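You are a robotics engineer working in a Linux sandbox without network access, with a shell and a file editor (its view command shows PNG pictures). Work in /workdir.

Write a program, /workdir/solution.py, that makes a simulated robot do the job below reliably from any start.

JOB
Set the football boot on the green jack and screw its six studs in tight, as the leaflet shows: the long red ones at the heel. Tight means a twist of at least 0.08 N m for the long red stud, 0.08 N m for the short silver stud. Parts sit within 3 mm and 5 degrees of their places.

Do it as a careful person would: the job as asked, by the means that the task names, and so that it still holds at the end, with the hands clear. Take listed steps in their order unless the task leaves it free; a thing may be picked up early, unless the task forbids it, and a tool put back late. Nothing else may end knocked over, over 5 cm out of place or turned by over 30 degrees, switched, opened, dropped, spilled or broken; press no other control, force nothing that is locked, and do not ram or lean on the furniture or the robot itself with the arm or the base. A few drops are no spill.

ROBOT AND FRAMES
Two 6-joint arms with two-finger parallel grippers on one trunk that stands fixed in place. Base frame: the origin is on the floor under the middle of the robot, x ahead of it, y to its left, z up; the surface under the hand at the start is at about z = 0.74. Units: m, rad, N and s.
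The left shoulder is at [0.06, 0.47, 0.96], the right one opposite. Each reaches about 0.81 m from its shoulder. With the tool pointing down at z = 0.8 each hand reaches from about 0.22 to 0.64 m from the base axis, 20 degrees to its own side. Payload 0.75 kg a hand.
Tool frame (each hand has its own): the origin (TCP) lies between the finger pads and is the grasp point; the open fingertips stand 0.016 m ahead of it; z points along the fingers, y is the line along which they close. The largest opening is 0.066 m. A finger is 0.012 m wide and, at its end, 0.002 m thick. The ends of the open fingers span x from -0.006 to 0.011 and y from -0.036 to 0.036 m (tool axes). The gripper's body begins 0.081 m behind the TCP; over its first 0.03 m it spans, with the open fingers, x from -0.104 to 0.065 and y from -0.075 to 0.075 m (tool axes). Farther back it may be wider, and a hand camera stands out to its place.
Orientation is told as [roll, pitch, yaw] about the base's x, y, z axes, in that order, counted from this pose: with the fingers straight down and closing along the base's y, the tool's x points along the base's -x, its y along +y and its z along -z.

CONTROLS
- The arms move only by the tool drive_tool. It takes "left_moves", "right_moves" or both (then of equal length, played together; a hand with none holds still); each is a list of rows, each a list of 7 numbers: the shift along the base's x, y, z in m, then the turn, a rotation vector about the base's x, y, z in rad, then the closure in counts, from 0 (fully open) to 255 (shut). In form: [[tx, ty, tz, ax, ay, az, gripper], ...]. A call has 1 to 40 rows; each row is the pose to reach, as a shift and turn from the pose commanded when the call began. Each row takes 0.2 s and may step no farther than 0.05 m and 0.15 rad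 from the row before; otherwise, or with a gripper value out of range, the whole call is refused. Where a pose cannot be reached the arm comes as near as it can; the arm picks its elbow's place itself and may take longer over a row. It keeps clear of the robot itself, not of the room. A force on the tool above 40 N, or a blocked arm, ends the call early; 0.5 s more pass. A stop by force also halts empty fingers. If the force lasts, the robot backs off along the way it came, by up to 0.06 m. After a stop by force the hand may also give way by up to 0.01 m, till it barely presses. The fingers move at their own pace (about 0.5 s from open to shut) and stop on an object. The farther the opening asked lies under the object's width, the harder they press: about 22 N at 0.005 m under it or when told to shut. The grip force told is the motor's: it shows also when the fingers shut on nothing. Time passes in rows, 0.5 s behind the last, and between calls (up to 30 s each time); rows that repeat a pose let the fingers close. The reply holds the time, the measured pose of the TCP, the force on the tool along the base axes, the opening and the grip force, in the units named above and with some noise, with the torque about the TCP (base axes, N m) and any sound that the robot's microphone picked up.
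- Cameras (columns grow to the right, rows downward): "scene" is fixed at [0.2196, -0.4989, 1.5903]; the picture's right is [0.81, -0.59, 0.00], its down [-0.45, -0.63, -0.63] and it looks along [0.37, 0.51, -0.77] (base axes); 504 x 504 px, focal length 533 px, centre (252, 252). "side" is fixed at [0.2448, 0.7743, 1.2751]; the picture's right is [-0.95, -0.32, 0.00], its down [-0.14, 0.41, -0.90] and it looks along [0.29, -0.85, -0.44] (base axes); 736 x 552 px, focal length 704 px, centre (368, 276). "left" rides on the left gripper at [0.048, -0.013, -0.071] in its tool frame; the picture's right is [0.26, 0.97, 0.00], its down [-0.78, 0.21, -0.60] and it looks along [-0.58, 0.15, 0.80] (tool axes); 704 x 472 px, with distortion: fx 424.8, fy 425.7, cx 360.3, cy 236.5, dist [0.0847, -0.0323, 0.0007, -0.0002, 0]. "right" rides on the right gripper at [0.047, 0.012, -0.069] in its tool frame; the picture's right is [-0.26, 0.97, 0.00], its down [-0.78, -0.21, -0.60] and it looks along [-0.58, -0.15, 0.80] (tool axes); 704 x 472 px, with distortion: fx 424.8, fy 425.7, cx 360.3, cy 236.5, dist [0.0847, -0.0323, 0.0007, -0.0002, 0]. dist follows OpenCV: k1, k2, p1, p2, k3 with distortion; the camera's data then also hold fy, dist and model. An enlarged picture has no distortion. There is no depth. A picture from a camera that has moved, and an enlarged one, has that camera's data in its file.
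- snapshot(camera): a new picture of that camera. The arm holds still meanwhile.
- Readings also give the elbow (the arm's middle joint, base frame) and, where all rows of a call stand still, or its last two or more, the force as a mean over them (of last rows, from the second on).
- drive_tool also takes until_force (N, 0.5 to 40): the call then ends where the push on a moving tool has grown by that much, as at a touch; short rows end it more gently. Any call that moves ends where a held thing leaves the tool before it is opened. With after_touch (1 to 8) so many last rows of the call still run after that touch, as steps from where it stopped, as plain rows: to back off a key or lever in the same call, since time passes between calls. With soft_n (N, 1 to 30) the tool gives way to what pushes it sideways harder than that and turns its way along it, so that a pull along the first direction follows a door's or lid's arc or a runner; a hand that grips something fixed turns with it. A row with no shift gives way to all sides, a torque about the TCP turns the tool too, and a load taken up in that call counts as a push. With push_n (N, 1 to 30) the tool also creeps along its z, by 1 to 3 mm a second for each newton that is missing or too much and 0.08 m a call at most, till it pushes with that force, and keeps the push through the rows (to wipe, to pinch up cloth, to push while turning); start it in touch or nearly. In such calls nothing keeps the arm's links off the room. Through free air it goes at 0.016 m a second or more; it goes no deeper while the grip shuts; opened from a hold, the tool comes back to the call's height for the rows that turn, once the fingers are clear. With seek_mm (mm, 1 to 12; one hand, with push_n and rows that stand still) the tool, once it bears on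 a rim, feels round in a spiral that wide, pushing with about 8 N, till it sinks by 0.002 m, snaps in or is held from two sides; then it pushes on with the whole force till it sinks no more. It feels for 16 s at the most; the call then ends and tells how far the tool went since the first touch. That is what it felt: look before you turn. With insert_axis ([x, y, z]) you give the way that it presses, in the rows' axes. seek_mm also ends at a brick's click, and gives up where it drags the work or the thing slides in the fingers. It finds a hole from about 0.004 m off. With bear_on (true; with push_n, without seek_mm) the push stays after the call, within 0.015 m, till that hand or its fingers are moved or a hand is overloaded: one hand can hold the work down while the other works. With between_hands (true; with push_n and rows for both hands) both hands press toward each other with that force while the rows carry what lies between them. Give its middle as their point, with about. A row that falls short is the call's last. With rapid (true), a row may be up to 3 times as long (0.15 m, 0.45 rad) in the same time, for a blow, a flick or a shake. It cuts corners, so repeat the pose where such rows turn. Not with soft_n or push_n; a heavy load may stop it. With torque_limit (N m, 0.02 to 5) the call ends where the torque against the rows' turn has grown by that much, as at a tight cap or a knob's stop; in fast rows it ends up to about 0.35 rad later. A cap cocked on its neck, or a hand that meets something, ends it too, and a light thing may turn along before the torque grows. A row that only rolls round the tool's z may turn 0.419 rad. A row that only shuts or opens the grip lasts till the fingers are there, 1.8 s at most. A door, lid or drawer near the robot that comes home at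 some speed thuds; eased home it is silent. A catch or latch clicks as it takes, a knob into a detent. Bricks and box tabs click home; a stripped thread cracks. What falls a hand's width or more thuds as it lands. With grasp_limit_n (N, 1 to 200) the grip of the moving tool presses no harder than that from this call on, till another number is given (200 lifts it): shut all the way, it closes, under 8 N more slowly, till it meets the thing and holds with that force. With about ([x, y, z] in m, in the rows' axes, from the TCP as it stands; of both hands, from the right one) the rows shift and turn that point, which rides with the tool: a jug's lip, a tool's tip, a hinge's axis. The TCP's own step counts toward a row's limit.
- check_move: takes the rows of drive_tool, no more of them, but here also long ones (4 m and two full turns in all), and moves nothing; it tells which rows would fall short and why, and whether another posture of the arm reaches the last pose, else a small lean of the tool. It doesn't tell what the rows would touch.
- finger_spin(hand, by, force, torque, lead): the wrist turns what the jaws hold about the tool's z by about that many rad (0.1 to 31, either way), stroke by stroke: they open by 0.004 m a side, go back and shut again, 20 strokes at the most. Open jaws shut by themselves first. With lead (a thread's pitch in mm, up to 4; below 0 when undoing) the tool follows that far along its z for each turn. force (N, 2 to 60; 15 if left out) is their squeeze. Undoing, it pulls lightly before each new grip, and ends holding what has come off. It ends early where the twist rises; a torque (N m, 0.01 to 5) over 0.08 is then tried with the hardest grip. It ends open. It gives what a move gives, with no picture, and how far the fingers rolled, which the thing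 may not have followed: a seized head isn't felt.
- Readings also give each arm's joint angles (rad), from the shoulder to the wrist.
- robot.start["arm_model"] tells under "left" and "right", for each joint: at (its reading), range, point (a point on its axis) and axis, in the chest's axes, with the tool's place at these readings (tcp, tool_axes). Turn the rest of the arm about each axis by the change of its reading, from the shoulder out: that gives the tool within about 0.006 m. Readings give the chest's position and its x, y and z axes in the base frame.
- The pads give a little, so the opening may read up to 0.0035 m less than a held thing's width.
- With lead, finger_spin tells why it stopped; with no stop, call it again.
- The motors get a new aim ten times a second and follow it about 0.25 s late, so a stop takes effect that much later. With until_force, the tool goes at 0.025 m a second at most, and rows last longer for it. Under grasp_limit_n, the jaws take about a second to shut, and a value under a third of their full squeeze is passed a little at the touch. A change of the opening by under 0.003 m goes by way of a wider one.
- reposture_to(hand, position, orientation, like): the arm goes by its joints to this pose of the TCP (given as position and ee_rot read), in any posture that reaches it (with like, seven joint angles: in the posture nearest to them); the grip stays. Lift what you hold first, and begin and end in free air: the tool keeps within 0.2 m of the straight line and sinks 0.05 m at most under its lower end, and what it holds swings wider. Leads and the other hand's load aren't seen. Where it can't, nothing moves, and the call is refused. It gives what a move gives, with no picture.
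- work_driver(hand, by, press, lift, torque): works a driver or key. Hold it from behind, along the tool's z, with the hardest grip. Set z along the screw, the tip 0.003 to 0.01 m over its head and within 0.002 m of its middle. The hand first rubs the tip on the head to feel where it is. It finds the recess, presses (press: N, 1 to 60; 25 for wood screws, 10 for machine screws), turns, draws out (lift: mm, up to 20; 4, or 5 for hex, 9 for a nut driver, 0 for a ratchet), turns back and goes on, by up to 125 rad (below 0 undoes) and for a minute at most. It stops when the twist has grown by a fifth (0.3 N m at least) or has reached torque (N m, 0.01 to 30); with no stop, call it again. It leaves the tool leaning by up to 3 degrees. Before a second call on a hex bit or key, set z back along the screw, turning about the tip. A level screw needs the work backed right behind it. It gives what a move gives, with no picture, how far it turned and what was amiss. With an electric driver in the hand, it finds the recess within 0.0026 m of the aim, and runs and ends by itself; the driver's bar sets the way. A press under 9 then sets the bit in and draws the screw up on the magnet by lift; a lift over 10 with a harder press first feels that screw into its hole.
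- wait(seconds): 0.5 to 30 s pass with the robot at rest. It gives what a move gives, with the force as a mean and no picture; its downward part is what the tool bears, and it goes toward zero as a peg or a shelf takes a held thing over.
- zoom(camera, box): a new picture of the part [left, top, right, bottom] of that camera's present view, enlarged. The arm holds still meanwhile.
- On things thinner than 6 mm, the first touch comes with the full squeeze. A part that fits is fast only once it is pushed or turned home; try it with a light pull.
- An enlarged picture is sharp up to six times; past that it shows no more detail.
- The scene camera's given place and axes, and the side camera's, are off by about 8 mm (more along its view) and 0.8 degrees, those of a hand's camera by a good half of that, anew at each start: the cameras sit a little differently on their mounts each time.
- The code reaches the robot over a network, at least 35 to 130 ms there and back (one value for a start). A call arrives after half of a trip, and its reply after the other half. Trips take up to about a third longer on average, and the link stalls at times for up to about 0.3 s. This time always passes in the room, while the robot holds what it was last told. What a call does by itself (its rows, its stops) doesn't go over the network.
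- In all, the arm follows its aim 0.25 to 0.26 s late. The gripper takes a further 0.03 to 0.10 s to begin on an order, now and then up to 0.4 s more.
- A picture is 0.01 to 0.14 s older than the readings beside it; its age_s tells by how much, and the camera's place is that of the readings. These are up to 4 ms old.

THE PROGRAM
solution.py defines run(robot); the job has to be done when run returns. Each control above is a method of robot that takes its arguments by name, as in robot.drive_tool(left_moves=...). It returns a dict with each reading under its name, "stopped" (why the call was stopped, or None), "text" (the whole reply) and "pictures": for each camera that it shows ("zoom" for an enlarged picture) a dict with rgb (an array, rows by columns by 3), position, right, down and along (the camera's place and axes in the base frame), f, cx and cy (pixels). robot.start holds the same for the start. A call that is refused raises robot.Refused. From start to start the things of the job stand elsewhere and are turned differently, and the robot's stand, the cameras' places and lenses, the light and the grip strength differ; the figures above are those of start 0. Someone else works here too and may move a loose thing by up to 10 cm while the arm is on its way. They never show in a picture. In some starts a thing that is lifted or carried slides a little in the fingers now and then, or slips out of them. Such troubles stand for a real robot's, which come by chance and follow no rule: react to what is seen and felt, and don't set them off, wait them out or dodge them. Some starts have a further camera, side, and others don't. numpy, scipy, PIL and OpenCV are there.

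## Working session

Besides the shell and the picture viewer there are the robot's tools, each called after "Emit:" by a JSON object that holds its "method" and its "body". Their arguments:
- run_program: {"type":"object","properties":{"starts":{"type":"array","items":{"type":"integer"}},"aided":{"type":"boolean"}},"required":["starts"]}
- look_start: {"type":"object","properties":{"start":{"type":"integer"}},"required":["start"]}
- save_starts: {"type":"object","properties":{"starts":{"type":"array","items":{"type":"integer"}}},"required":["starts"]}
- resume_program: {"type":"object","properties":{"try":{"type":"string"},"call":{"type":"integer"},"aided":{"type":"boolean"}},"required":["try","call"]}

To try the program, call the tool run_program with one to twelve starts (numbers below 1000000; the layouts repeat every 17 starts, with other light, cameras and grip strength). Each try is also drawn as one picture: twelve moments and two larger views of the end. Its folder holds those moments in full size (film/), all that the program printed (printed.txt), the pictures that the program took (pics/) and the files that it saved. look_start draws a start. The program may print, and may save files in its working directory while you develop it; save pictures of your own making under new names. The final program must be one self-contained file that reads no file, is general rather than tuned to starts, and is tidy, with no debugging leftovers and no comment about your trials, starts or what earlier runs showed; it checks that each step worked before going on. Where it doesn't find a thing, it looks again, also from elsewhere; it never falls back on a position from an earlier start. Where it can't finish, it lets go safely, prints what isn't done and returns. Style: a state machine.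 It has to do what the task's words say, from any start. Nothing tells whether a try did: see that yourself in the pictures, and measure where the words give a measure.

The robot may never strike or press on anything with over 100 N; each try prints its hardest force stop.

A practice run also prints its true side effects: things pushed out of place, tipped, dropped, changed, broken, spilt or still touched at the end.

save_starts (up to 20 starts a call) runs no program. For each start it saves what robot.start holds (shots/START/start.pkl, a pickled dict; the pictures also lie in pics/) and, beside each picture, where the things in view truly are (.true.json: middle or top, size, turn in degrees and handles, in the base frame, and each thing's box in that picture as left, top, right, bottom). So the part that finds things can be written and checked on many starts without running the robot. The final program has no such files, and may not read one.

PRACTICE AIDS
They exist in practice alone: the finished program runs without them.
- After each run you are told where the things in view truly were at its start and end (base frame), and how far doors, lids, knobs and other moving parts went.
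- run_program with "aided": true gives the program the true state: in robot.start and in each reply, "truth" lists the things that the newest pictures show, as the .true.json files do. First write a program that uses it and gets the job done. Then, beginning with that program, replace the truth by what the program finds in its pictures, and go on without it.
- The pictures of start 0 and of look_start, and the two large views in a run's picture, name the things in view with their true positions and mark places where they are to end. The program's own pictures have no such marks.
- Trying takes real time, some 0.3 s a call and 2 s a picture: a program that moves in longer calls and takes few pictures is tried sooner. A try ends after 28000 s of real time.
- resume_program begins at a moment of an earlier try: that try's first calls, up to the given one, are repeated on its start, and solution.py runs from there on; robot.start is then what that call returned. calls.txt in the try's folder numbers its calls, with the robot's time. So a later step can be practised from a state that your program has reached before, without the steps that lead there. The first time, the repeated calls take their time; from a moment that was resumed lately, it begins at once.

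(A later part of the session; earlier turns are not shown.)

```bash
cd /workdir && cat src/a_head.py src/b_arm.py
```

```text
"""Sets the football boot on the jack and screws its six studs in.

The jack stands beyond the reach of an upright tool, so the hands lean and turn each stud
about its own axis in strokes of a sixth of a turn. Every picture of a known part also
calibrates the arm that took it. Poses are 4 x 4 matrices; units are m, rad and N.
"""
from itertools import product

import cv2
import numpy as np
from scipy import ndimage
from scipy.spatial.transform import Rotation

MM = 0.001
DEG = np.pi / 180
X, Y, Z = np.eye(3)
TABLE = 0.74

# Boot frame: y towards the toe, z out of the sole, z = 0 at the sockets' mouths.
SOCKETS = MM * np.array([[-20.5, -86.9, 0], [20.5, -86.9, 0], [-26.0, 26.87, 0],
                         [24.0, 26.87, 0], [-22.14, 76.33, 0], [25.86, 76.33, 0]])
HEEL, FOREFOOT = (0, 1), (2, 3, 4, 5)
SOCKET_RING, SOCKET_BOSS = 4.25 * MM, 6.5 * MM
SOLE_ON_BOARD = TABLE + 130 * MM
SOLE_ON_JACK = 158 * MM
SOLE_AREA = 0.0148
BALANCE_EDGE = MM * np.array([-32.3, -10, -7])
LAST_HOLE = MM * np.array([0, -82.2, -108])
BOOT_WEIGHT = 2.0

# Jack frame: on the table under the plate's middle, y towards the fork.
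PLATE = MM * np.array([44.7, 114.7, 15.55])
PLATE_ROUNDING = 4.55 * MM
BOLTS = np.array([[sx * 32 * MM, sy * 100 * MM, PLATE[2]] for sx in (1, -1) for sy in (1, -1)])
WASHER = 8.08 * MM
PIN_TOP = MM * np.array([0, -82.2, 68.2])
PIN_RADIUS = 4.37 * MM
FORK = MM * np.array([[x, 76, 118] for x in (-32, -20, 20, 32)])

# Block frame: the middle of its top, x along it. Stud frame: under the hexagon, x to a flat.
BLOCK_TOP = TABLE + 20 * MM
SEATS = MM * np.array([[x, y, 0] for x in (-50, 0, 50) for y in (-25, 25)])
FLATS = 16 * MM
HEX_HEIGHT = 7 * MM
STUD_HEIGHT = {'silver': 12.7 * MM, 'red': 17.7 * MM}
STUD_MIDDLE = 9 * MM * Z
SHANK_LENGTH = 5 * MM
SHANK_RADIUS = 2.5 * MM

# Hand: the corners of a fingertip's inner face, the finger's edges, and the cameras' mounts.
OPEN = 0.066
TIP_NEAR, TIP_FAR = MM * np.array([8.3, 0, 16.9]), MM * np.array([-1.6, 0, 16.9])
TIP = (TIP_NEAR + TIP_FAR) / 2
TIP_THICKNESS = 2.15 * MM
OUTER_EDGE, INNER_EDGE = np.array([0.207, 0.417, -1]), np.array([-0.345, 0.092, -1])
MOUNTS = {'left': [0.04823, -0.01276, -0.07021, -0.54403, -0.41814, 1.26401],
          'right': [0.04786, 0.01282, -0.07003, -0.44838, -0.5819, 1.75895]}
ARM_LENGTH, HAND_LENGTH, ELBOW_KINK = 0.606, 0.2, 0.197
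EASY_REACH, FULL_REACH = 0.578, 0.597

# Covariance of the pose of a part that may have been pushed about on the table.
MOVED = np.diag([0.01, 0.01, 0, 0, 0, 0.1]) ** 2


class Setback(Exception):
    """A step did not work."""


# ---------------------------------------------------------------- geometry

def unit(v):
    return v / np.maximum(np.linalg.norm(v, axis=-1, keepdims=True), 1e-12)


def pose(place=(0, 0, 0), axes=None):
    result = np.eye(4)
    result[:3, 3] = place
    if axes is not None:
        result[:3, :3] = axes
    return result


def turn(vector):
    return cv2.Rodrigues(np.asarray(vector, float))[0]


def from_vector(v):
    return pose(v[:3], turn(v[3:]))


def to_vector(frame):
    return np.r_[frame[:3, 3], Rotation.from_matrix(frame[:3, :3]).as_rotvec()]


def inverse(frame):
    return pose(-frame[:3, 3] @ frame[:3, :3], frame[:3, :3].T)


def carry(frame, points):
    return np.asarray(points) @ frame[:3, :3].T + frame[:3, 3]


def heading_of(v):
    return np.arctan2(v[1], v[0])


def wrapped(angle, period=2 * np.pi):
    return (angle + period / 2) % period - period / 2


def tilt_of(frame):
    return np.arccos(np.clip(frame[2, 2], -1, 1))


def leaning(heading, lean):
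    """Axes of a tool whose fingers point down and, by the lean, towards the heading."""
    return turn(heading * Z) @ turn(-lean * Y) @ np.diag([-1.0, 1.0, -1.0])


def tool_at(place, axes, point=TIP):
    """Pose of the tool that has one of its points at the given place."""
    return pose(place - axes @ point, axes)


def eased(count):
    return (1 - np.cos(np.pi * np.arange(1, count + 1) / count)) / 2


# ---------------------------------------------------------------- arms

class Link:
    """The robot and its latest readings."""

    def __init__(self, robot):
        self.robot = robot
        self.reading = robot.start

    def call(self, control, **arguments):
        try:
            reply = getattr(self.robot, control)(**arguments)
        except self.robot.Refused as refusal:
            raise Setback(f'{control} was refused: {refusal}')
        if 'left_position' in reply:
            self.reading = reply
        return reply


class Arm:
    """Kinematics, calibration and friction-compensated motion of one arm."""

    JOINTS = [0, 1, 3, 4, 5, 6]
    # Spread of the calibration: joint offsets, the base's pose and the camera's mount.
    SPREAD = np.r_[0.02, 0.01, 0.01, 0.04, 0.04, 0.04, [0.006] * 3, 0.003, 0.003, 0.001,
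                   0.003, 0.003, 0.007, [0.006] * 3]
    STIFFNESS = np.array([80.0, 80.0, 80.0, 30.0, 40.0, 20.0])
    DEAD_BAND = np.array([2.8, 3.0, 7.5, 3.5, 4.5, 4.5]) / 1000
    DEAD_BAND_PER_LOAD = np.array([0, 1.0, 0, 0, 0, 0]) / 1000
    SAG_PER_LOAD = np.array([0, 1.75, 1.7, 0, 0, 0]) / 1000
    LEAST_TRAVEL = np.array([0.3, 1.5, 1.0, 1.0, 1.0, 1.0]) / 1000
    UNSTEADINESS = np.array([0.3, 0.8, 0.5, 0.5, 0.4, 0.3]) * MM
    LEARNING = np.array([0.12, 0.2, 0.12, 0.06, 0.06, 0.06])
    TRIM_RANGE = np.array([3, 12, 10, 6, 6, 6]) / 1000
    BAND_RANGE = np.array([1.5, 8, 4, 2, 2, 2]) / 1000

    def __init__(self, link, side):
        self.link, self.side = link, side
        model = link.reading['arm_model'][side]
        chest = pose(link.reading['chest position'], np.array(link.reading['chest axes']).T)
        self.zero = np.array(model['at'])[self.JOINTS]
        self.limits = np.array(model['range'])[self.JOINTS]
        self.points = carry(chest, model['point'])[self.JOINTS]
        self.axes = unit(np.array(model['axis'])[self.JOINTS] @ chest[:3, :3].T)
        tool_axes = Rotation.from_matrix(np.array(model['tool_axes']).T).as_matrix()
        self.rest = chest @ pose(model['tcp'], tool_axes)
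        self.shoulder = self.points[1]
        self.outward = np.sign(self.shoulder[1])
        self.lens = Lens(link.reading['pictures'][side])
        self.calibration = np.zeros(18)
        self.reading_offset = np.zeros(3)
        self.commanded = self.read_pose()
        self.opening = OPEN
        self.load = 0.0
        self.point = TIP
        self.trim, self.extra_band = np.zeros((2, 6))

    def read(self, name):
        return np.array(self.link.reading[f'{self.side}_{name}'])

    def read_pose(self):
        axes = Rotation.from_euler('xyz', self.read('ee_rot')).as_matrix() @ leaning(0, 0)
        return pose(self.read('position'), axes)

    def chain(self, joints):
        """The tool's pose, and a point and the axis of each joint, as the motors have it."""
        frame, points, axes = np.eye(4), [], []
        for point, axis, angle in zip(self.points, self.axes, joints - self.zero):
            points.append(carry(frame, point))
            axes.append(frame[:3, :3] @ axis)
            rotation = turn(axis * angle)
            frame = frame @ pose(point - rotation @ point, rotation)
        return frame @ self.rest, np.array(points), np.array(axes)

    def unchain(self, goal, joints):
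        """The joint angles at which the chain ends at the goal; None out of reach."""
        joints = np.array(joints, float)
        for _ in range(40):
            frame, points, axes = self.chain(joints)
            miss = np.r_[goal[:3, 3] - frame[:3, 3], to_vector(goal @ inverse(frame))[3:]]
            if np.abs(miss).max() < 2e-6:
                return joints
            slope = np.vstack([np.cross(axes, frame[:3, 3] - points).T, axes.T])
            step = np.linalg.solve(slope.T @ slope + 1e-7 * np.eye(6), slope.T @ miss)
            joints += step * min(1.0, 0.4 / np.abs(step).max())
        return None

    def joints(self, read_pose=None):
        """The motors' angles, refined by the finer reading of the tool's pose."""
        coarse = self.read('joint angles')[self.JOINTS]
        if read_pose is None:
            read_pose = pose(self.reading_offset) @ self.read_pose()
        fine = self.unchain(read_pose, coarse)
        return coarse if fine is None else fine

    def base(self):
        return pose(self.shoulder) @ from_vector(self.calibration[6:12]) @ pose(-self.shoulder)

    def mount(self):
        return from_vector(MOUNTS[self.side]) @ from_vector(self.calibration[12:])

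    def tool(self, joints=None):
        """Where the tool truly is."""
        joints = self.joints() if joints is None else joints
        return self.base() @ self.chain(joints + self.calibration[:6])[0]

    def stretch(self, goal):
        """How far the wrist is from the shoulder with the tool at the goal."""
        return np.linalg.norm(carry(inverse(self.base()) @ goal, -HAND_LENGTH * Z) - self.shoulder)

    def posture(self, goal):
        """Rough joint angles for a pose, with the elbow up and the wrist bent forwards."""
        wrist = carry(goal, -HAND_LENGTH * Z) - self.shoulder
        fold = np.arccos(min(np.linalg.norm(wrist) / ARM_LENGTH, 1))
        rise = np.arcsin(unit(wrist)[2])
        joints = np.array([heading_of(wrist) * self.axes[0, 2], np.pi / 2 - rise - fold - ELBOW_KINK,
                           2 * fold + ELBOW_KINK, 0, 0, 0])
        frame, _, axes = self.chain(joints)
        forearm = np.array([np.cross(axes[4], axes[3]), axes[4], axes[3]])
        joints[3:] = Rotation.from_matrix(forearm @ goal[:3, :3] @ frame[:3, :3].T @ forearm.T).as_euler('ZYZ')
        joints[5] *= np.sign(axes[3] @ axes[5])
        return joints

    def solve(self, goal, near=None):
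        """The motors' angles that truly bring the tool to the goal; None if there are none."""
        if self.stretch(goal) > FULL_REACH:
            return None
        goal = inverse(self.base()) @ goal
        joints = self.unchain(goal, self.posture(goal) if near is None else near + self.calibration[:6])
        if joints is None:
            return None
        joints -= self.calibration[:6]
        free = np.all((joints > self.limits[:, 0] + 0.06) & (joints < self.limits[:, 1] - 0.11))
        return joints if free and joints[4] > 0.12 else None

    def bearing(self, place):
        return heading_of(place - self.shoulder)

    def aim(self, joints, sense, push=None):
        """The command that brings the joints here, each moving in the given sense."""
        frame, points, axes = self.chain(joints)
        weights = ((2, 11.8, (points[1] + points[2]) / 2), (3, 9.8, (points[2] + points[4]) / 2),
                   (4, 3.9, points[4]), (6, 9.8, carry(frame, [-0.008, 0, -0.11])))
        torque = np.zeros(6)
        for count, weight, centre in weights:
            torque[:count] -= weight * np.cross(axes[:count], centre - points[:count])[:, 2]
        force = self.load * Z + (0 if push is None else push)
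        bend = np.cross(axes, carry(frame, TIP) - points) @ force / self.STIFFNESS
        band = self.DEAD_BAND + self.DEAD_BAND_PER_LOAD * (np.abs(torque) + self.load) + self.extra_band
        return self.chain(joints + sense * band - self.SAG_PER_LOAD * torque + bend + self.trim)[0]

    def send(self, commands, **options):
        """Plays commanded poses, one a row, splitting steps that are too long."""
        frames, before = [], self.commanded
        for command in commands:
            step = to_vector(inverse(before) @ command)
            parts = int(max(np.linalg.norm(step[:3]) / 0.045, np.linalg.norm(step[3:]) / 0.13)) + 1
            frames += [before @ from_vector(step * (k + 1) / parts) for k in range(parts)]
            before = command
        closure = float(np.clip(255 * (1 - self.opening / OPEN), 0, 255))
        while frames:
            batch, frames = frames[:40], frames[40:]
            rows = [[*(frame[:3, 3] - self.commanded[:3, 3]).tolist(),
                     *to_vector(frame @ inverse(self.commanded))[3:].tolist(), closure]
                    for frame in batch]
            reply = self.link.call('drive_tool', **{f'{self.side}_moves': rows}, **options)
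            if reply['stopped']:
                self.commanded = self.read_pose()
                raise Setback(reply['stopped'])
            self.commanded = batch[-1]

    def follow(self, path, push=None, free=True):
        """Moves through joint angles, leading each joint by its dead band, and learns these bands."""
        path = np.array([self.joints(), *path])
        moving = np.ptp(path, axis=0) > self.LEAST_TRAVEL
        path = np.where(moving, path, path[0])
        sense, commands = np.zeros(6), []
        for k in range(1, len(path)):
            sense = np.clip(sense + (path[k] - path[k - 1]) / 0.0003, -1, 1)
            commands.append(self.aim(path[k], sense, push))
        self.send(commands + commands[-1:] * 2)
        if free:
            short = np.clip(path[-1] - self.joints(), -0.008, 0.008) * (np.abs(sense) == 1) * self.LEARNING
            self.trim = np.clip(self.trim + short, -self.TRIM_RANGE, self.TRIM_RANGE)
            self.extra_band = np.clip(self.extra_band + sense * short, -self.BAND_RANGE, self.BAND_RANGE)

    def trace(self, goals, **options):
        """Moves the tool through poses, one a row."""
        path = [self.joints()]
        for goal in goals:
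            path.append(self.solve(goal, path[-1]))
            if path[-1] is None:
                raise Setback(f'the {self.side} hand cannot reach {goal[:3, 3].round(3)}')
        self.follow(path[1:], **options)

    def line(self, goal, speed=0.08, **options):
        """Moves the fingertips straight to the goal."""
        start = self.tool() @ pose(TIP)
        step = to_vector(inverse(start) @ goal @ pose(TIP))
        seconds = max(np.linalg.norm(step[:3]), 0.2 * np.linalg.norm(step[3:])) / speed
        shares = eased(int(seconds / 0.2) + 2)
        self.trace([start @ from_vector(step * s) @ pose(-TIP) for s in shares], **options)

    def swing(self, goal, speed=0.6):
        """Moves to the goal by the joints, never sinking under the lower of the two ends."""
        start, end = self.joints(), self.solve(goal)
        if end is None:
            raise Setback(f'the {self.side} hand cannot reach {goal[:3, 3].round(3)}')
        travel = np.abs((end - start) * [1.5, 1.5, 1.2, 0.7, 0.7, 0.7]).max()
        heights = self.tool(start)[2, 3], goal[2, 3]
        path = []
        for share in eased(int(travel / speed / 0.2) + 3):
            joints = start + share * (end - start)
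            place = self.tool(joints)[:3, 3]
            dip = max(0.0, np.interp(share, (0, 1), heights) - place[2])
            joints[1] -= dip / np.linalg.norm((place - self.shoulder)[:2])
            path.append(joints)
        self.follow(path)

    def miss(self, goal):
        return carry(goal, self.point) - carry(self.tool(), self.point)

    def nudge(self, goal, **options):
        """Moves towards a near goal by the fewest joints that will do."""
        start = self.joints()
        frame, points, axes = self.chain(start + self.calibration[:6])
        slope = np.vstack([np.cross(axes, carry(frame, self.point) - points).T, 0.04 * axes.T])
        miss = np.r_[self.miss(goal), 0.04 * to_vector(goal @ inverse(self.tool()))[3:]]
        steps = [np.linalg.lstsq(slope * used, miss, rcond=1e-6)[0] * used for used in product((0, 1), repeat=6)]
        step = min(steps[1:], key=lambda s: np.sum((slope @ s - miss) ** 2) + np.sum(self.UNSTEADINESS[s != 0] ** 2))
        self.follow([start + share * step for share in eased(int(np.abs(step).max() / 0.01) + 2)], **options)
        note('nudge', miss[:3] * 1000, 'step', step * 1000, 'short', (start + step - self.joints()) * 1000)  # dbg

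    def settle(self, goal, across=0.7 * MM, height=MM, tries=8):
        """Nudges until the fingertips rest at the goal; tells whether they do."""
        for left in range(tries, -1, -1):
            miss = self.miss(goal)
            if np.linalg.norm(miss[:2]) < across and abs(miss[2]) < height:
                return True
            if left:
                self.nudge(goal)
        return False

    def grip(self, opening, squeeze=200):
        self.opening = opening
        self.send([self.commanded] * 2, grasp_limit_n=squeeze)
        return float(self.read('finger_gap'))

    def reposture(self, place, heading):
        """Goes to an upright pose by the robot's own means, which fixes the commanded pose."""
        self.link.call('reposture_to', hand=self.side, position=[float(v) for v in place],
                       orientation=[0.0, 0.0, float(heading)])
        self.commanded = pose(place, leaning(heading, 0))

    def pause(self, rows=2):
        self.send([self.commanded] * rows)

    def snapshot(self):
        view = View(self.link.call('snapshot', camera=self.side)['pictures'][self.side], self)
        offset = self.chain(view.joints)[0][:3, 3] - self.read('position')
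        self.reading_offset = (self.reading_offset + offset) / 2
        return view
```

```bash
cd /workdir && cat src/c_see.py
```

```text
# ---------------------------------------------------------------- pictures

class Lens:
    """Maps between points in a camera's frame and its pixels."""

    def __init__(self, picture):
        self.size = np.array(picture['rgb'].shape[1::-1])
        self.focal = np.array([picture['f'], picture.get('fy', picture['f'])])
        self.centre = np.array([picture['cx'], picture['cy']])
        self.distortion = np.array(picture.get('dist', np.zeros(5)), float)

    def bend(self, flat):
        k1, k2, p1, p2, k3 = self.distortion
        x, y = flat[..., 0], flat[..., 1]
        r = np.minimum(x * x + y * y, 1.5)
        radial = 1 + r * (k1 + r * (k2 + r * k3))
        return np.stack([x * radial + 2 * p1 * x * y + p2 * (r + 2 * x * x),
                         y * radial + 2 * p2 * x * y + p1 * (r + 2 * y * y)], -1)

    def pixels(self, points):
        flat = points[..., :2] / np.maximum(points[..., 2:], 0.005)
        return self.centre + self.focal * self.bend(np.clip(flat, -5, 5))

    def rays(self, pixels):
        bent = (np.asarray(pixels, float) - self.centre) / self.focal
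        flat = bent.copy()
        for _ in range(6):
            flat += bent - self.bend(flat)
        return np.concatenate([flat, np.ones_like(flat[..., :1])], -1)

    def clear_of_fingers(self, mount, gap, margin):
        """Mask of the pixels that the fingers do not hide."""
        hidden = np.zeros(self.size[::-1], np.uint8)
        for side in (1, -1):
            outer = TIP_NEAR + TIP_THICKNESS * Y
            corners = np.array([outer + 0.02 * OUTER_EDGE, outer, TIP_NEAR, TIP_FAR,
                                TIP_FAR + 0.02 * INNER_EDGE, TIP_NEAR + 0.02 * INNER_EDGE * [-0.6, 1, 1]])
            spots = self.pixels(carry(inverse(mount), (corners + gap / 2 * Y) * [1, side, 1]))
            for end, tip in ((0, 1), (4, 3), (5, 2)):
                spots[end] += 1200 * unit(spots[end] - spots[tip])
            cv2.fillConvexPoly(hidden, cv2.convexHull(spots.astype(np.int32)), 1)
        hidden[[0, -1]] = hidden[:, [0, -1]] = 1
        return cv2.distanceTransform(1 - hidden, cv2.DIST_L2, 3) > margin


def sample(image, pixels, order=1):
    """The image's values at pixel coordinates, which count from the picture's corner."""
    return ndimage.map_coordinates(image, [pixels[..., 1] - 0.5, pixels[..., 0] - 0.5],
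                                   order=order, mode='nearest')


class View:
    """A picture, and the pose of the camera that took it."""

    def __init__(self, picture, arm=None):
        self.lens, self.arm = Lens(picture), arm
        self.rgb = cv2.GaussianBlur(picture['rgb'].astype(np.float32), (0, 0), 0.8)
        self.red, self.green, self.blue = np.moveaxis(self.rgb, -1, 0)
        axes = np.array([picture['right'], picture['down'], picture['along']]).T
        self.told = pose(picture['position'], Rotation.from_matrix(axes).as_matrix())
        self.clear = np.ones(self.red.shape, bool)
        if arm:
            self.joints = arm.joints(self.told @ inverse(from_vector(MOUNTS[arm.side])))
            self.gap = float(arm.read('finger_gap'))
            self.clear = self.lens.clear_of_fingers(arm.mount(), self.gap, self.lens.focal[0] / 140)

    def camera(self):
        return self.arm.tool(self.joints) @ self.arm.mount() if self.arm else self.told

    def pixels(self, points):
        return self.lens.pixels(carry(inverse(self.camera()), points))

    def on_plane(self, pixels, frame):
        """Where pixels lie on the frame's xy plane, and the area that each covers there."""
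        camera = inverse(frame) @ self.camera()
        rays = self.lens.rays(pixels) @ camera[:3, :3].T
        drop = np.maximum(-rays[..., 2], 0.02)
        depth = camera[2, 3] / drop
        return camera[:3, 3] + depth[..., None] * rays, depth ** 2 / drop / self.lens.focal.prod()

    def shows(self, pixels):
        return sample(self.clear, pixels, 0)

    def cyan(self):
        return (self.blue - self.red > 0.25 * self.blue + 5) & (self.green - self.red > 25) \
            & (self.blue > 0.92 * self.green)

    def dark_green(self):
        return (self.green > 1.15 * self.red + 3) & (self.green > 1.03 * self.blue)

    def scarlet(self):
        return (self.red > 2.3 * self.green + 10) & (self.red > 2.0 * self.blue)

    def warmth(self):
        return np.log((self.red + 4) / (self.blue + 4))


def blobs(mask, least=1):
    """The connected parts of a mask, each as the pixels of its points."""
    labels, _ = ndimage.label(mask)
    parts = []
    for label, box in enumerate(ndimage.find_objects(labels), 1):
        rows, columns = np.nonzero(labels[box] == label)
        if len(rows) >= least:
            parts.append(np.c_[columns + box[1].start, rows + box[0].start] + 0.5)
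    return parts


def largest_patch(view, mask, height):
    """Area, and level pose along its length, of the largest patch of a mask within the arms' range."""
    best = 0.0, None
    for part in blobs(ndimage.binary_opening(mask, iterations=2), 60):
        points, areas = view.on_plane(part, pose(height * Z))
        middle = np.average(points, axis=0, weights=areas)
        spread, axes = np.linalg.eigh(np.cov(points[:, :2].T, aweights=areas))
        if 0.25 < middle[0] < 0.75 and abs(middle[1]) < 0.6 and spread[1] < 0.1 ** 2 and areas.sum() > best[0]:
            best = areas.sum(), pose(middle + height * Z, turn((heading_of(axes[:, 1]) - np.pi / 2) * Z))
    return best


def match_pattern(model, seen, tolerance):
    """Lays a flat pattern over seen points; gives the shift and turn and the pairs of indices."""
    model, seen = model[:, 0] + 1j * model[:, 1], seen[:, 0] + 1j * seen[:, 1]
    guesses = [(1, 0)] + [(1, s - m) for m in model for s in seen]
    for a, b in zip(*np.triu_indices(len(model), 1)):
        span = model[b] - model[a]
        alike = np.abs(np.abs(seen[:, None] - seen) - abs(span)) < 2 * tolerance
        for c, d in zip(*np.nonzero(alike)):
            spin = np.exp(1j * np.angle((seen[d] - seen[c]) / span))
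            guesses.append((spin, (seen[c] + seen[d] - spin * (model[a] + model[b])) / 2))
    best = -np.inf, np.eye(4), []
    for spin, shift in guesses if len(seen) else []:
        laid = spin * model + shift
        distance = np.abs(laid[:, None] - seen)
        near = distance.min(1) < tolerance
        moved = min(np.abs(laid - model).mean() / 0.06, 1)
        score = np.sum(1 - 0.3 * distance.min(1)[near] / tolerance) - 0.6 * moved
        if score > best[0]:
            best = (score, pose([shift.real, shift.imag, 0], turn(np.angle(spin) * Z)),
                    [(k, distance[k].argmin()) for k in np.flatnonzero(near)])
    return best[1:]


class Marks:
    """Points of a part, each seen on a line in the picture: through a pixel, across a normal."""

    def __init__(self, points, pixels, normals, noise):
        self.points, self.pixels, self.weights = points, pixels, normals / noise

    @classmethod
    def spots(cls, points, pixels, noise):
        return cls(np.repeat(points, 2, 0), np.repeat(pixels, 2, 0),
                   np.tile(np.eye(2), (len(points), 1)), noise)

    def misfit(self, lens, frame):
        return ((lens.pixels(carry(frame, self.points)) - self.pixels) * self.weights).sum(1)

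    def linearised(self, lens, frame, slack):
        """Misfit and its slope by the part's pose, with stray marks weighted down."""
        misfit = self.misfit(lens, frame)
        slope = np.array([self.misfit(lens, frame @ from_vector(1e-6 * e)) - misfit for e in np.eye(6)]).T / 1e-6
        weight = 1 / np.sqrt(1 + (misfit / slack) ** 2)
        return misfit * weight, slope * weight[:, None]

    def fit(self, lens, frame, expected, spread, slack=2.0):
        """The part's pose in the camera that fits the marks and, loosely, the expected pose."""
        firmness = np.linalg.inv(spread)
        for loosened in (30, 10, 3, 1, 1, 1):
            misfit, slope = self.linearised(lens, frame, slack * loosened)
            pull = firmness @ to_vector(inverse(expected) @ frame)
            frame = frame @ from_vector(-np.linalg.solve(slope.T @ slope + firmness, slope.T @ misfit + pull))
        return frame


def edge_normals(lens, frame, outline):
    """Pixels of an outline (points, tangents, outward directions) and its outward normals there."""
    points, tangents, outwards = outline
    pixels = lens.pixels(carry(frame, points))
    along = unit(lens.pixels(carry(frame, points + 1e-4 * tangents)) - pixels)
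    normals = along[:, ::-1] * [1, -1]
    outward = lens.pixels(carry(frame, points + 1e-4 * outwards)) - pixels
    return pixels, normals * np.sign((outward * normals).sum(1))[:, None]


def edge_marks(image, clear, lens, frame, outline, reach, contrast, noise):
    """Finds where the image falls most steeply across an outline, within so many pixels."""
    pixels, normals = edge_normals(lens, frame, outline)
    steps = np.arange(-reach, reach + 0.1, 0.2)
    profiles = sample(image, pixels[:, None] + steps[:, None] * normals[:, None])
    fall = -5 * ndimage.gaussian_filter1d(profiles, 4, axis=1, order=1, mode='nearest')
    found = pixels + steps[fall.argmax(1), None] * normals
    good = (fall.max(1) > contrast) & sample(clear, found, 0)
    return Marks(outline[0][good], found[good], normals[good], noise)


def slide_onto(mask, lens, frame, outline, reach):
    """Shifts a part across the view to where its outline best rims the mask."""
    pixels, normals = edge_normals(lens, frame, outline)
    steps = np.arange(-reach, reach + 1, 3.0)
    shifts = np.stack(np.meshgrid(steps, steps), -1).reshape(-1, 1, 2)
    soft = cv2.GaussianBlur(mask.astype(np.float32), (0, 0), 3)
    score = (sample(soft, pixels + shifts - 5 * normals) - sample(soft, pixels + shifts + 5 * normals)).sum(1)
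    depth = carry(frame, outline[0])[:, 2].mean()
    return pose([*(shifts[score.argmax(), 0] / lens.focal * depth), 0]) @ frame


def finger_outline(gap):
    rows = []
    for side in ([1, 1, 1], [1, -1, 1]):
        for start, along, outward, lengths in (
                (TIP_NEAR + TIP_THICKNESS * Y, OUTER_EDGE, Y, np.linspace(2, 22, 10)),
                (TIP_NEAR, -X, Z, np.linspace(2.5, 7.5, 4)),
                (TIP_FAR, INNER_EDGE, -Y, np.linspace(2, 22, 10))):
            rows += [np.array([start + s * MM * along + gap / 2 * Y, along, outward]) * side for s in lengths]
    return np.moveaxis(rows, 1, 0)


def jack_outline(eye):
    """Where the jack's green ends, seen from the eye: at the plate's rim, the washers and the pin."""
    rows, radius = [], PLATE_ROUNDING
    for outward, count in ((X, 14), (-X, 14), (Y, 7), (-Y, 7)):
        along = np.cross(Z, outward)
        core = outward * (PLATE - radius)
        core = core + Z * (radius if (eye - core) @ outward > radius else PLATE[2] - radius)
        normal = unit(np.cross(along, eye - core))
        normal *= np.sign(normal @ outward)
        half = np.abs(along) @ PLATE - 8 * MM
        rows += [(core + radius * normal + s * along, along, normal) for s in np.linspace(-half, half, count)]
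    for bolt in BOLTS:
        for angle in np.arange(12) * 30 * DEG:
            spoke = turn(angle * Z)[:, 0]
            facing = spoke @ unit(eye - bolt)
            if facing > -0.35:
                rows.append((bolt + WASHER * spoke + MM * Z * (facing < 0), np.cross(Z, spoke), -spoke))
    across = unit(np.cross(Z, eye - PIN_TOP))
    if unit(eye - PIN_TOP)[2] < 0.93:
        rows += [(PIN_TOP + side * PIN_RADIUS * across - depth * MM * Z, Z, -side * across)
                 for side in (1, -1) for depth in (4, 7, 10, 13)]
    up = unit(np.cross(eye - PIN_TOP, across))
    crown = PIN_TOP + np.cross(Z, across) * (PIN_RADIUS - 2 * MM) + 2 * MM * (up - Z)
    rows += [(crown + s * MM * across, across, -up) for s in (-0.5, 0, 0.5)]
    return np.moveaxis(rows, 1, 0)


def ring(radius, height, count=24, phase=0.0):
    angles = phase + 2 * np.pi * np.arange(count) / count
    return np.c_[radius * np.cos(angles), radius * np.sin(angles), np.full(count, height)]


def hexagon(height):
    return ring(FLATS / np.sqrt(3), height, 6, 30 * DEG)


def hull_centre(pixels):
    moments = cv2.moments(cv2.convexHull(pixels.astype(np.float32)))
    return np.array([moments['m10'], moments['m01']]) / max(moments['m00'], 1e-9)


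def socket_spots(view, sole):
    """Middles of the brass-ringed holes in the cyan sole, which lies near the given pose."""
    blue, blueness = cv2.GaussianBlur(view.blue, (0, 0), 1), view.blue - view.red
    near_cyan = ndimage.maximum_filter(np.where(view.cyan(), blue, 0), 41)
    pits = np.argwhere((blue == ndimage.minimum_filter(blue, 7)) & (blue < 0.75 * near_cyan) & view.clear)
    steps = np.linspace(-1, 1, 41) * SOCKET_BOSS
    disc = np.array([[x, y, 0] for x in steps for y in steps if np.hypot(x, y) <= SOCKET_BOSS])
    frame, places = inverse(view.camera()) @ sole, []
    for place in view.on_plane(pits[:, ::-1] + 0.5, sole)[0]:
        for share in (0.3, 0.6, 0.8, 0.9, 0.9):
            rim = view.lens.pixels(carry(frame, place + ring(SOCKET_BOSS, 0)))
            level = np.percentile(sample(blueness, rim), 70)
            if level < 30 or np.mean(sample(blueness, rim) > 0.4 * level) < share:
                break
            patch = sample(blueness, view.lens.pixels(carry(frame, place + disc)))
            weight = np.clip((0.8 - patch / level) / 0.6, 0, 1) + 1e-6
            place = place + np.average(disc, axis=0, weights=weight)
        else:
            size = weight.mean() * (SOCKET_BOSS / SOCKET_RING) ** 2
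            if 0.5 < size < 1.8 and view.shows(rim).all() and all(np.linalg.norm(place - p) > 0.01 for p in places):
                places.append(place)
    return view.lens.pixels(carry(frame, np.reshape(places, (-1, 3))))


def stud_spots(view, plane):
    """Middles and colours of the stud-sized red and silver patches just over a plane."""
    warmth, bright = view.warmth(), view.rgb.max(2)
    warm = view.clear & (warmth > np.percentile(warmth[view.clear], 35))
    grey = (warmth < np.percentile(warmth[warm], 25) - 0.2) & (bright > 0.5 * np.median(bright[warm]))
    spots, colours = [], []
    for colour, mask in (('red', view.scarlet()), ('silver', grey)):
        for part in blobs(ndimage.binary_fill_holes(ndimage.binary_closing(mask, iterations=2)), 20):
            hull = cv2.convexHull(part.astype(np.float32))
            spot = hull_centre(part)
            place = carry(plane, view.on_plane(spot, plane)[0])
            depth = carry(inverse(view.camera()), place)[2]
            width, length = np.sort(cv2.minAreaRect(hull)[1]) * depth / view.lens.focal[0]
            if 9 * MM < width and 13 * MM < length < 30 * MM and view.shows(part).all():
                spots.append(spot)
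                colours.append(colour)
    return np.reshape(spots, (-1, 2)), colours


def coloured_part(colour):
    """Corners of the part of a stud that shows its colour; silver flats mirror what is round them."""
    top = STUD_HEIGHT[colour]
    flats = [hexagon(0)] if colour == 'red' else []
    return np.vstack([hexagon(HEX_HEIGHT), ring(5.2 * MM, top - 1.5 * MM), ring(3.5 * MM, top), *flats])


# ---------------------------------------------------------------- survey

class Survey:
    """Finds the arms' calibrations and the parts' poses that best fit all sightings so far."""

    JITTER = np.r_[[0.15 * MM] * 3, [0.0006] * 3]

    def __init__(self, arms):
        self.arms = arms
        self.guesses = []
        self.sightings = []
        self.spread = np.concatenate([Arm.SPREAD for _ in arms])
        self.values = np.zeros(len(self.spread))
        self.covariance = np.diag(self.spread ** 2)

    def add_part(self, guess, height=0.006, tilt=0.002):
        """Takes in a part that rests near the guessed pose; gives its number."""
        self.guesses.append(guess)
        self.spread = np.r_[self.spread, 0.03, 0.03, height, tilt, tilt, 0.2]
        self.values = np.r_[self.values, np.zeros(6)]
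        self.adjust(1)
        return len(self.guesses) - 1

    def columns(self, part):
        start = 18 * len(self.arms) + 6 * part
        return slice(start, start + 6)

    def where(self, part):
        return self.guesses[part] @ from_vector(self.values[self.columns(part)])

    def relative(self, arm, joints, part):
        """A part's pose in an arm's camera and its slope by all values; no part means the fingers."""
        frame, points, axes = arm.chain(joints + arm.calibration[:6])
        base = arm.base()
        camera = base @ frame @ arm.mount()
        body = base @ frame if part is None else self.where(part)

        def turns(points, axes):
            return -np.vstack([(np.cross(axes, body[:3, 3] - points) @ body[:3, :3]).T, (axes @ body[:3, :3]).T])

        def shifts(axes):
            return -np.vstack([(axes @ body[:3, :3]).T, np.zeros((3, 3))])

        slope = np.zeros((6, len(self.values)))
        own = slope[:, 18 * self.arms.index(arm):]
        own[:, 12:18] = np.hstack([shifts(camera[:3, :3].T), turns(camera[:3, 3], camera[:3, :3].T)])
        if part is not None:
            own[:, :12] = np.hstack([turns(carry(base, points), axes @ base[:3, :3].T),
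                                     shifts(np.eye(3)), turns(arm.shoulder, np.eye(3))])
            slope[:, self.columns(part)] = np.eye(6)
        return inverse(camera) @ body, slope

    def jitter(self, frame):
        """Covariance of a part's pose in a camera that comes from the camera's unsteadiness."""
        axes = frame[:3, :3].T
        lever = np.block([[axes, axes @ np.cross(np.eye(3), frame[:3, 3]).T], [np.zeros((3, 3)), axes]])
        return lever * self.JITTER ** 2 @ lever.T

    def expect(self, view, part):
        """The pose that a part should have in a view, and its covariance."""
        frame, slope = self.relative(view.arm, view.joints, part)
        return frame, slope @ self.covariance @ slope.T + self.jitter(frame)

    def weigh(self, view, frame, marks):
        """Boils marks down to six weighted equations for the part's pose near the given one."""
        misfit, slope = marks.linearised(view.lens, frame, 2.0)
        basis, slope = np.linalg.qr(slope)
        scale = np.linalg.inv(np.linalg.cholesky(np.eye(len(slope)) + slope @ self.jitter(frame) @ slope.T))
        return scale @ basis.T @ misfit, scale @ slope

    def surprise(self, view, part, frame, marks):
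        """By how many standard deviations a sighting disagrees with the earlier ones."""
        expected, spread = self.expect(view, part)
        misfit, weight = self.weigh(view, frame, marks)
        misfit = misfit + weight @ to_vector(inverse(frame) @ expected)
        return np.sqrt(misfit @ np.linalg.solve(np.eye(len(misfit)) + weight @ spread @ weight.T, misfit))

    def add_sighting(self, view, part, frame, marks):
        self.sightings.append((view.arm, view.joints, part, frame, *self.weigh(view, frame, marks)))
        self.adjust(2)

    def adjust(self, rounds):
        for _ in range(rounds):
            firmness, pull = np.diag(self.spread ** -2.0), self.values / self.spread ** 2
            for arm, joints, part, frame, misfit, weight in self.sightings:
                expected, slope = self.relative(arm, joints, part)
                slope = weight @ slope
                firmness += slope.T @ slope
                pull += slope.T @ (misfit + weight @ to_vector(inverse(frame) @ expected))
            self.covariance = np.linalg.inv(firmness)
            self.values = self.values - self.covariance @ pull
            for number, arm in enumerate(self.arms):
                arm.calibration = self.values[18 * number:18 * number + 18]
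```

```bash
cd /workdir && cat src/d_look.py src/e_job.py
```

```text
# ---------------------------------------------------------------- looking

class Bench:
    """What is known of the boot, the jack and the stud block, and the ways to look at them."""

    HAND = np.array([[x, y, z] for x, z in ((-0.104, -0.081), (0.075, -0.06), (0, 0.017), (0, -0.2))
                     for y in (-0.06, 0.06)])

    def __init__(self, arms):
        self.arms = arms
        self.survey = Survey(arms)
        self.parts = {}
        self.seated_studs = {}
        self.random = np.random.default_rng(0)

    def where(self, name):
        return self.survey.where(self.parts[name])

    def put(self, name, guess, **spread):
        self.parts[name] = self.survey.add_part(guess, **spread)

    def viewpoint(self, arm, points, heading, lean, distance, floor):
        """A pose of the tool, about as wished and over the floor, whose camera sees the points."""
        count, middle, mount = 6000, points.mean(0), arm.mount()
        off = self.random.normal(size=(count, 4))
        angles = [heading, -lean, 0] + off[:, :3] * [25 * DEG, 12 * DEG, 12 * DEG]
        axes = Rotation.from_euler('ZYZ', angles).as_matrix() @ leaning(0, 0)
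        clear = arm.lens.clear_of_fingers(mount, arm.opening, 22)
        aimed = arm.lens.size * self.random.uniform((0.3, 0.2), (0.7, 0.7), (count, 2))
        sight = carry(mount, unit(arm.lens.rays(aimed)) * distance * np.exp(0.25 * off[:, 3:]))
        places = middle - np.einsum('nij,nj->ni', axes, sight)
        in_tool = np.einsum('nji,nkj->nki', axes, points - places[:, None])
        hidden = 1 - sample(clear, arm.lens.pixels(carry(inverse(mount), in_tool)), 0).mean(1)
        hand = places[:, None] + np.einsum('nij,kj->nki', axes, self.HAND)
        stretch = np.linalg.norm(places - HAND_LENGTH * axes[:, :, 2] - arm.shoulder, axis=1)
        other = carry(self.other(arm).tool(), self.HAND)
        apart = np.linalg.norm(hand[:, :, None] - other, axis=-1).min((1, 2))
        free = ((hand[..., 2].min(1) > floor) & (hand[..., 0].min(1) > 0.16) & (hand[..., 0].max(1) < 0.64)
                & (apart > 0.09) & (stretch > 0.27) & (stretch < EASY_REACH - 0.008))
        cost = 40 * hidden + (off ** 2).sum(1)
        for k in sorted(np.flatnonzero(free), key=cost.__getitem__)[:60]:
            if arm.solve(pose(places[k], axes[k])) is not None:
                return pose(places[k], axes[k])
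        raise Setback(f'the {arm.side} hand finds no place to look from')

    def other(self, arm):
        return self.arms[1 - self.arms.index(arm)]

    def look(self, arm, points, aside=0.0, lean=0.0, distance=0.25, floor=TABLE + 0.19):
        heading = arm.bearing(points.mean(0)) + aside
        arm.swing(self.viewpoint(arm, points, heading, lean, distance, floor))
        return arm.snapshot()

    def see_fingers(self, views):
        """Finds how the camera sits on its hand from the outline of the fingers."""
        view = views[-1]
        bright = np.max([each.rgb.max(2) for each in views], axis=0)
        outline = finger_outline(view.gap)
        expected, spread = self.survey.expect(view, None)
        frame = slide_onto(bright < 0.42 * np.median(bright[20:70, 200:500]), view.lens, expected, outline, 45)
        for reach in (22, 12, 6, 3):
            marks = edge_marks(-bright, np.ones_like(view.clear), view.lens, frame, outline, reach, 8, 0.5)
            frame = marks.fit(view.lens, frame, expected, spread)
        fitting = np.sum(np.abs(marks.misfit(view.lens, frame)) < 2)
        note('fingers', view.arm.side, fitting, to_vector(inverse(expected) @ frame) * 1000)  # dbg
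        if fitting >= 36:
            self.survey.add_sighting(view, None, frame, marks)
        return fitting >= 36

    def spot(self, name, views):
        """Takes in the rough pose of the boot or the jack from the view that shows most of it."""
        colour, height, area = {'boot': (View.cyan, SOLE_ON_BOARD, SOLE_AREA),
                                'jack': (View.dark_green, TABLE + PLATE[2], 4 * PLATE[0] * PLATE[1])}[name]
        seen, guess = max((largest_patch(view, colour(view) & view.clear, height) for view in views),
                          key=lambda patch: patch[0])
        note('spot', name, seen / area, None if guess is None else to_vector(guess))  # dbg
        if seen < 0.2 * area:
            return None
        if guess[1, 1] > 0:
            guess = guess @ pose(axes=turn(np.pi * Z))
        return guess @ pose(-PLATE[2] * Z * (name == 'jack'))

    def socket_marks(self, view, sole, tolerance):
        """The sockets in a view of a sole that lies in the plane of the given pose, and its pose there."""
        spots = socket_spots(view, sole)
        shift, pairs = match_pattern(SOCKETS, view.on_plane(spots, sole)[0], tolerance)
        sockets, found = np.reshape(pairs, (-1, 2)).astype(int).T
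        return Marks.spots(SOCKETS[sockets], spots[found], 0.15), sole @ shift

    def sight(self, view, name, frame, marks, **spread):
        """Adds a sighting of a part, which counts as moved if it is not where it was."""
        surprise = self.survey.surprise(view, self.parts[name], frame, marks)
        note('sight', name, view.arm.side, len(marks.points), 'surprise %.1f' % surprise, 'misfit %.2f' % np.std(marks.misfit(view.lens, frame)), to_vector(inverse(self.survey.expect(view, self.parts[name])[0]) @ frame) * 1000)  # dbg
        if surprise > 9:
            before, now = self.where(name), view.camera() @ frame
            swivel = heading_of(now[:3, 1]) - heading_of(before[:3, 1])
            self.put(name, pose([*now[:2, 3], before[2, 3]], turn(swivel * Z) @ before[:3, :3]), **spread)
            if self.survey.surprise(view, self.parts[name], frame, marks) > 9:
                return False
        self.survey.add_sighting(view, self.parts[name], frame, marks)
        return True

    def see_boot(self, view, least=4):
        marks, sole = self.socket_marks(view, self.where('boot'), 14 * MM)
        if len(marks.points) < 2 * least:
            note('boot not seen', len(marks.points) // 2)  # dbg
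            return False
        spread = self.survey.expect(view, self.parts['boot'])[1] + MOVED
        frame = inverse(view.camera()) @ sole
        frame = marks.fit(view.lens, frame, frame, spread)
        return np.abs(marks.misfit(view.lens, frame)).max() < 6 and self.sight(view, 'boot', frame, marks)

    def see_held_boot(self, view, guess):
        """The pose of the boot, which hangs in a hand near the guessed pose; None if it does not."""
        spread = np.diag([0.02, 0.02, 0.02, 0.2, 0.1, 0.1]) ** 2
        for tolerance in (16 * MM, 4 * MM):
            marks, sole = self.socket_marks(view, guess, tolerance)
            if len(marks.points) < 8:
                return None
            frame = inverse(view.camera()) @ sole
            frame = marks.fit(view.lens, frame, frame, spread)
            guess = view.camera() @ frame
        note('held boot', len(marks.points) // 2, 'misfit %.2f' % np.abs(marks.misfit(view.lens, frame)).max())  # dbg
        return guess if np.sort(np.abs(marks.misfit(view.lens, frame)))[7] < 4 else None

    def see_block(self, view, least=3):
        """Finds the block by its studs; gives the colours by seat, or None."""
        block = self.where('block')
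        spots, colours = stud_spots(view, block @ pose(STUD_MIDDLE))
        shift, pairs = match_pattern(SEATS, view.on_plane(spots, block @ pose(STUD_MIDDLE))[0], 9 * MM)
        if len(pairs) < least:
            note('block not seen', len(spots), len(pairs))  # dbg
            return None
        frame = inverse(view.camera()) @ block @ shift
        points = np.array([SEATS[seat] + STUD_MIDDLE for seat, _ in pairs])
        pixels = view.lens.pixels(carry(frame, points)) + [
            spots[k] - hull_centre(view.lens.pixels(carry(frame, SEATS[seat] + coloured_part(colours[k]))))
            for seat, k in pairs]
        marks = Marks.spots(points, pixels, 0.3 * MM * view.lens.focal[0] / carry(frame, points)[:, 2].mean())
        frame = marks.fit(view.lens, frame, frame, self.survey.expect(view, self.parts['block'])[1] + MOVED)
        if np.abs(marks.misfit(view.lens, frame)).max() < 6 and self.sight(view, 'block', frame, marks, height=0.002):
            return {seat: colours[k] for seat, k in pairs}

    def see_jack(self, view):
        expected, spread = self.survey.expect(view, self.parts['jack'])
        frame, reaches = expected, (6, 3)
        if np.trace(spread[:3, :3]) > (2 * MM) ** 2:
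            frame = slide_onto(view.dark_green(), view.lens, frame, jack_outline(inverse(frame)[:3, 3]), 75)
            reaches = (25, 18, 12, 8, 5, 3)
        for reach in reaches:
            marks = edge_marks(view.green - 1.15 * view.red, view.clear, view.lens, frame,
                               jack_outline(inverse(frame)[:3, 3]), reach, 4, 0.6)
            frame = marks.fit(view.lens, frame, expected, spread)
        fitting = np.sum(np.abs(marks.misfit(view.lens, frame)) < 2)
        surprise = self.survey.surprise(view, self.parts['jack'], frame, marks)
        note('jack', view.arm.side, fitting, len(marks.points), 'surprise %.1f' % surprise, to_vector(inverse(expected) @ frame) * 1000)  # dbg
        draw('jack', view, marks, frame)  # dbg
        if fitting < 45 or surprise > 9:
            return False
        self.survey.add_sighting(view, self.parts['jack'], frame, marks)
        return True


# ---------------------------------------------------------------- the job

class Job:
    """The state machine: each state is a method that returns the next one."""

    def __init__(self, robot):
        self.link = Link(robot)
        self.left, self.right = Arm(self.link, 'left'), Arm(self.link, 'right')
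        self.bench = Bench([self.left, self.right])
        self.views = []

    def run(self, state):
        while state:
            checkpoint(self, state)  # dbg
            state = state()

    def park(self, arm):
        arm.swing(pose([0.3, 0.36 * arm.outward, TABLE + 0.29], leaning(0, 0)))

    def look_round(self):
        """Sweeps both cameras over the table, which also shows how they sit on the hands."""
        for arm in self.bench.arms:
            arm.reposture([0.32, 0.26 * arm.outward, TABLE + 0.3], 0)
        for arm in self.bench.arms:
            views = [arm.snapshot()]
            for heading in (-45, 15):
                arm.swing(pose([0.32, 0.22 * arm.outward, TABLE + 0.3], leaning(heading * DEG * arm.outward, 0)))
                views.append(arm.snapshot())
            if not self.bench.see_fingers(views):
                raise Setback(f'the {arm.side} camera does not show its fingers')
            self.views += views
        return self.find_boot

    def find_boot(self):
        bench = self.bench
        self.park(self.right)
        guess = bench.spot('boot', self.views)
        if guess is None:
            raise Setback('the boot is not in view')
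        bench.put('boot', guess, height=0.002)
        for aside, lean, distance in ((0, 0, 0.3), (25, 20, 0.24), (-35, 35, 0.22), (-20, 5, 0.22)):
            view = bench.look(self.left, carry(bench.where('boot'), SOCKETS), aside * DEG, lean * DEG, distance)
            bench.see_boot(view, 5)
        return self.find_jack

    def find_jack(self):
        bench = self.bench
        guess = bench.spot('jack', self.views)
        if guess is None:
            raise Setback('the jack is not in view')
        bench.put('jack', guess, height=0.002)
        for arm in bench.arms:
            for aside, lean in ((0, 0), (20 * arm.outward, 10)):
                points = carry(bench.where('jack'), BOLTS * [1.4, 1.15, 1])
                bench.see_jack(bench.look(arm, points, aside * DEG, lean * DEG, 0.33))
            self.park(arm)
        note('boot', to_vector(bench.where('boot')) * 1000, 'jack', to_vector(bench.where('jack')) * 1000)  # dbg
        note(self.left.calibration * 1000, self.right.calibration * 1000)  # dbg
        return self.reach_for_boot

    def boot_grasp(self):
        """The tool's pose where the boot balances, leaning sideways only as far as the reach asks."""
        over_jack = self.bench.where('jack') @ pose((SOLE_ON_JACK + 0.02) * Z)
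        for sideways in np.arange(8, 22, 2) * DEG:
            axes = turn(sideways * Y)
            grasp = tool_at(BALANCE_EDGE + axes @ (MM * np.array([30.7, 0, -7])), axes @ leaning(90 * DEG, 42 * DEG))
            if max(self.left.stretch(sole @ grasp) for sole in (over_jack, self.bench.where('boot'))) < EASY_REACH - 0.02:
                break
        note('sideways', sideways / DEG)  # dbg
        return grasp, axes[:, 2]

    def reach_for_boot(self):
        arm, bench = self.left, self.bench
        self.grasp, self.way_out = self.boot_grasp()
        at_waist = pose(-14 * MM * Y) @ self.grasp
        arm.swing(bench.where('boot') @ pose(0.08 * self.way_out) @ at_waist)
        bench.see_boot(arm.snapshot())
        arm.line(bench.where('boot') @ pose(0.04 * self.way_out) @ at_waist)
        bench.see_boot(arm.snapshot())
        arm.line(bench.where('boot') @ at_waist, 0.04)
        arm.line(bench.where('boot') @ self.grasp, 0.02)
        arm.settle(bench.where('boot') @ self.grasp, MM, MM)
        note('miss', arm.miss(bench.where('boot') @ self.grasp) * 1000)  # dbg
        return self.grip_boot

    def grip_boot(self):
        arm = self.left
        gap = arm.grip(0)
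        st(arm, 'gripped')  # dbg
        if not 0.052 < gap < 0.065:
            raise Setback('the fingers are not round the boot')
        self.grasp = inverse(self.bench.where('boot')) @ arm.tool()
        arm.load = BOOT_WEIGHT
        start = arm.tool()
        arm.line(pose(0.03 * Z) @ start, 0.02)
        arm.line(pose(0.095 * Z) @ start, 0.06)
        return self.carry_boot

    def seated(self):
        return self.bench.where('jack') @ pose(SOLE_ON_JACK * Z)

    def carry_boot(self):
        bench = self.bench
        over = pose(0.055 * Z) @ self.seated()
        self.left.swing(over @ self.grasp, 0.35)
        points = np.vstack([carry(over, SOCKETS), carry(self.seated(), SOCKETS), carry(bench.where('jack'), BOLTS)])
        bench.see_jack(bench.look(self.right, points, 0, 0, 0.33, TABLE + 0.27))
        return self.align_boot

    def held_boot(self):
        """The held boot's pose over the jack, as the right camera sees it."""
        boot = self.bench.see_held_boot(self.right.snapshot(), self.left.tool() @ inverse(self.grasp))
        if boot is None:
            raise Setback('the boot is not seen in the hand')
        self.grasp = inverse(boot) @ self.left.tool()
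        self.left.point = carry(inverse(self.grasp), LAST_HOLE)
        boot = inverse(self.bench.where('jack')) @ boot
        note('boot in jack', to_vector(boot) * 1000, 'hole-pin', (carry(boot, LAST_HOLE) - PIN_TOP) * 1000, 'tip in boot', carry(self.grasp, TIP) * 1000)  # dbg
        return boot

    def hole_at(self, boot, offset):
        """The tool's pose that has the last's hole so far off the pin's top; the boot keeps its pitch."""
        for roll in np.arange(4) * DEG:
            axes = turn(np.arcsin(boot[2, 1]) * X) @ turn(roll * Y)
            goal = self.bench.where('jack') @ tool_at(PIN_TOP + offset, axes, LAST_HOLE) @ self.grasp
            if self.left.stretch(goal) < EASY_REACH - 0.006:
                break
        note('roll', roll / DEG, 'stretch', self.left.stretch(goal))  # dbg
        return goal

    def align_boot(self):
        """Brings the last's hole over the pin, a little towards the toe."""
        arm = self.left
        boot = self.held_boot()
        if carry(boot, LAST_HOLE)[2] > PIN_TOP[2] + 25 * MM:
            arm.line(self.hole_at(boot, MM * np.array([0, 2, 18])), 0.02)
            boot = self.held_boot()
        for _ in range(3):
            arm.settle(self.hole_at(boot, MM * np.array([0, 2, 6])), 0.7 * MM, 2.5 * MM, 4)
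            boot = self.held_boot()
            off = carry(boot, LAST_HOLE) - PIN_TOP
            if abs(off[0]) < 0.8 * MM and 0.5 * MM < off[1] < 3.5 * MM:
                break
        self.height = off[2]
        return self.feel_for_pin

    def feel_for_pin(self):
        """Lowers the boot with a tremor. It hinges between the fingers, which sweeps the hole over the pin."""
        arm = self.left
        start = arm.joints()
        end = arm.solve(pose(-(self.height + 5 * MM) * Z) @ arm.tool(), start)
        rows = np.arange(1, 37)[:, None]
        arm.follow(start + rows / 36 * (end - start) + np.sin(rows * np.pi / 3) * [0, 0, 0, 0, 0, 0.008], free=False)
        boot = self.held_boot()
        peek('side', carry(self.bench.where('jack'), PIN_TOP), 0.06)  # dbg
        return self.lower_boot if carry(boot, LAST_HOLE)[2] < PIN_TOP[2] - 2 * MM else self.align_boot

    def lower_boot(self):
        arm = self.left
        for k in range(4):
            if k == 0: start = arm.tool()
            arm.line(pose(-4 * MM * (k + 1) * Z) @ start, 0.01, free=False)
            self.held_boot()
            peek('side', carry(self.bench.where('jack'), PIN_TOP), 0.06); tb()  # dbg
        arm.load = 0
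        arm.line(arm.tool())
        arm.grip(OPEN)
        self.held_boot()
        arm.line(pose(self.seated()[:3, :3] @ (0.05 * self.way_out - 0.01 * Y)) @ arm.tool(), 0.03)
        self.grasp = inverse(self.seated()) @ arm.tool()
        self.held_boot()
        peek('side', carry(self.bench.where('jack'), 0.1 * Z), 0.15); tb()  # dbg
        return self.done

    def done(self):
        return None


def run(robot):
    job = Job(robot)
    job.run(job.look_round)
```

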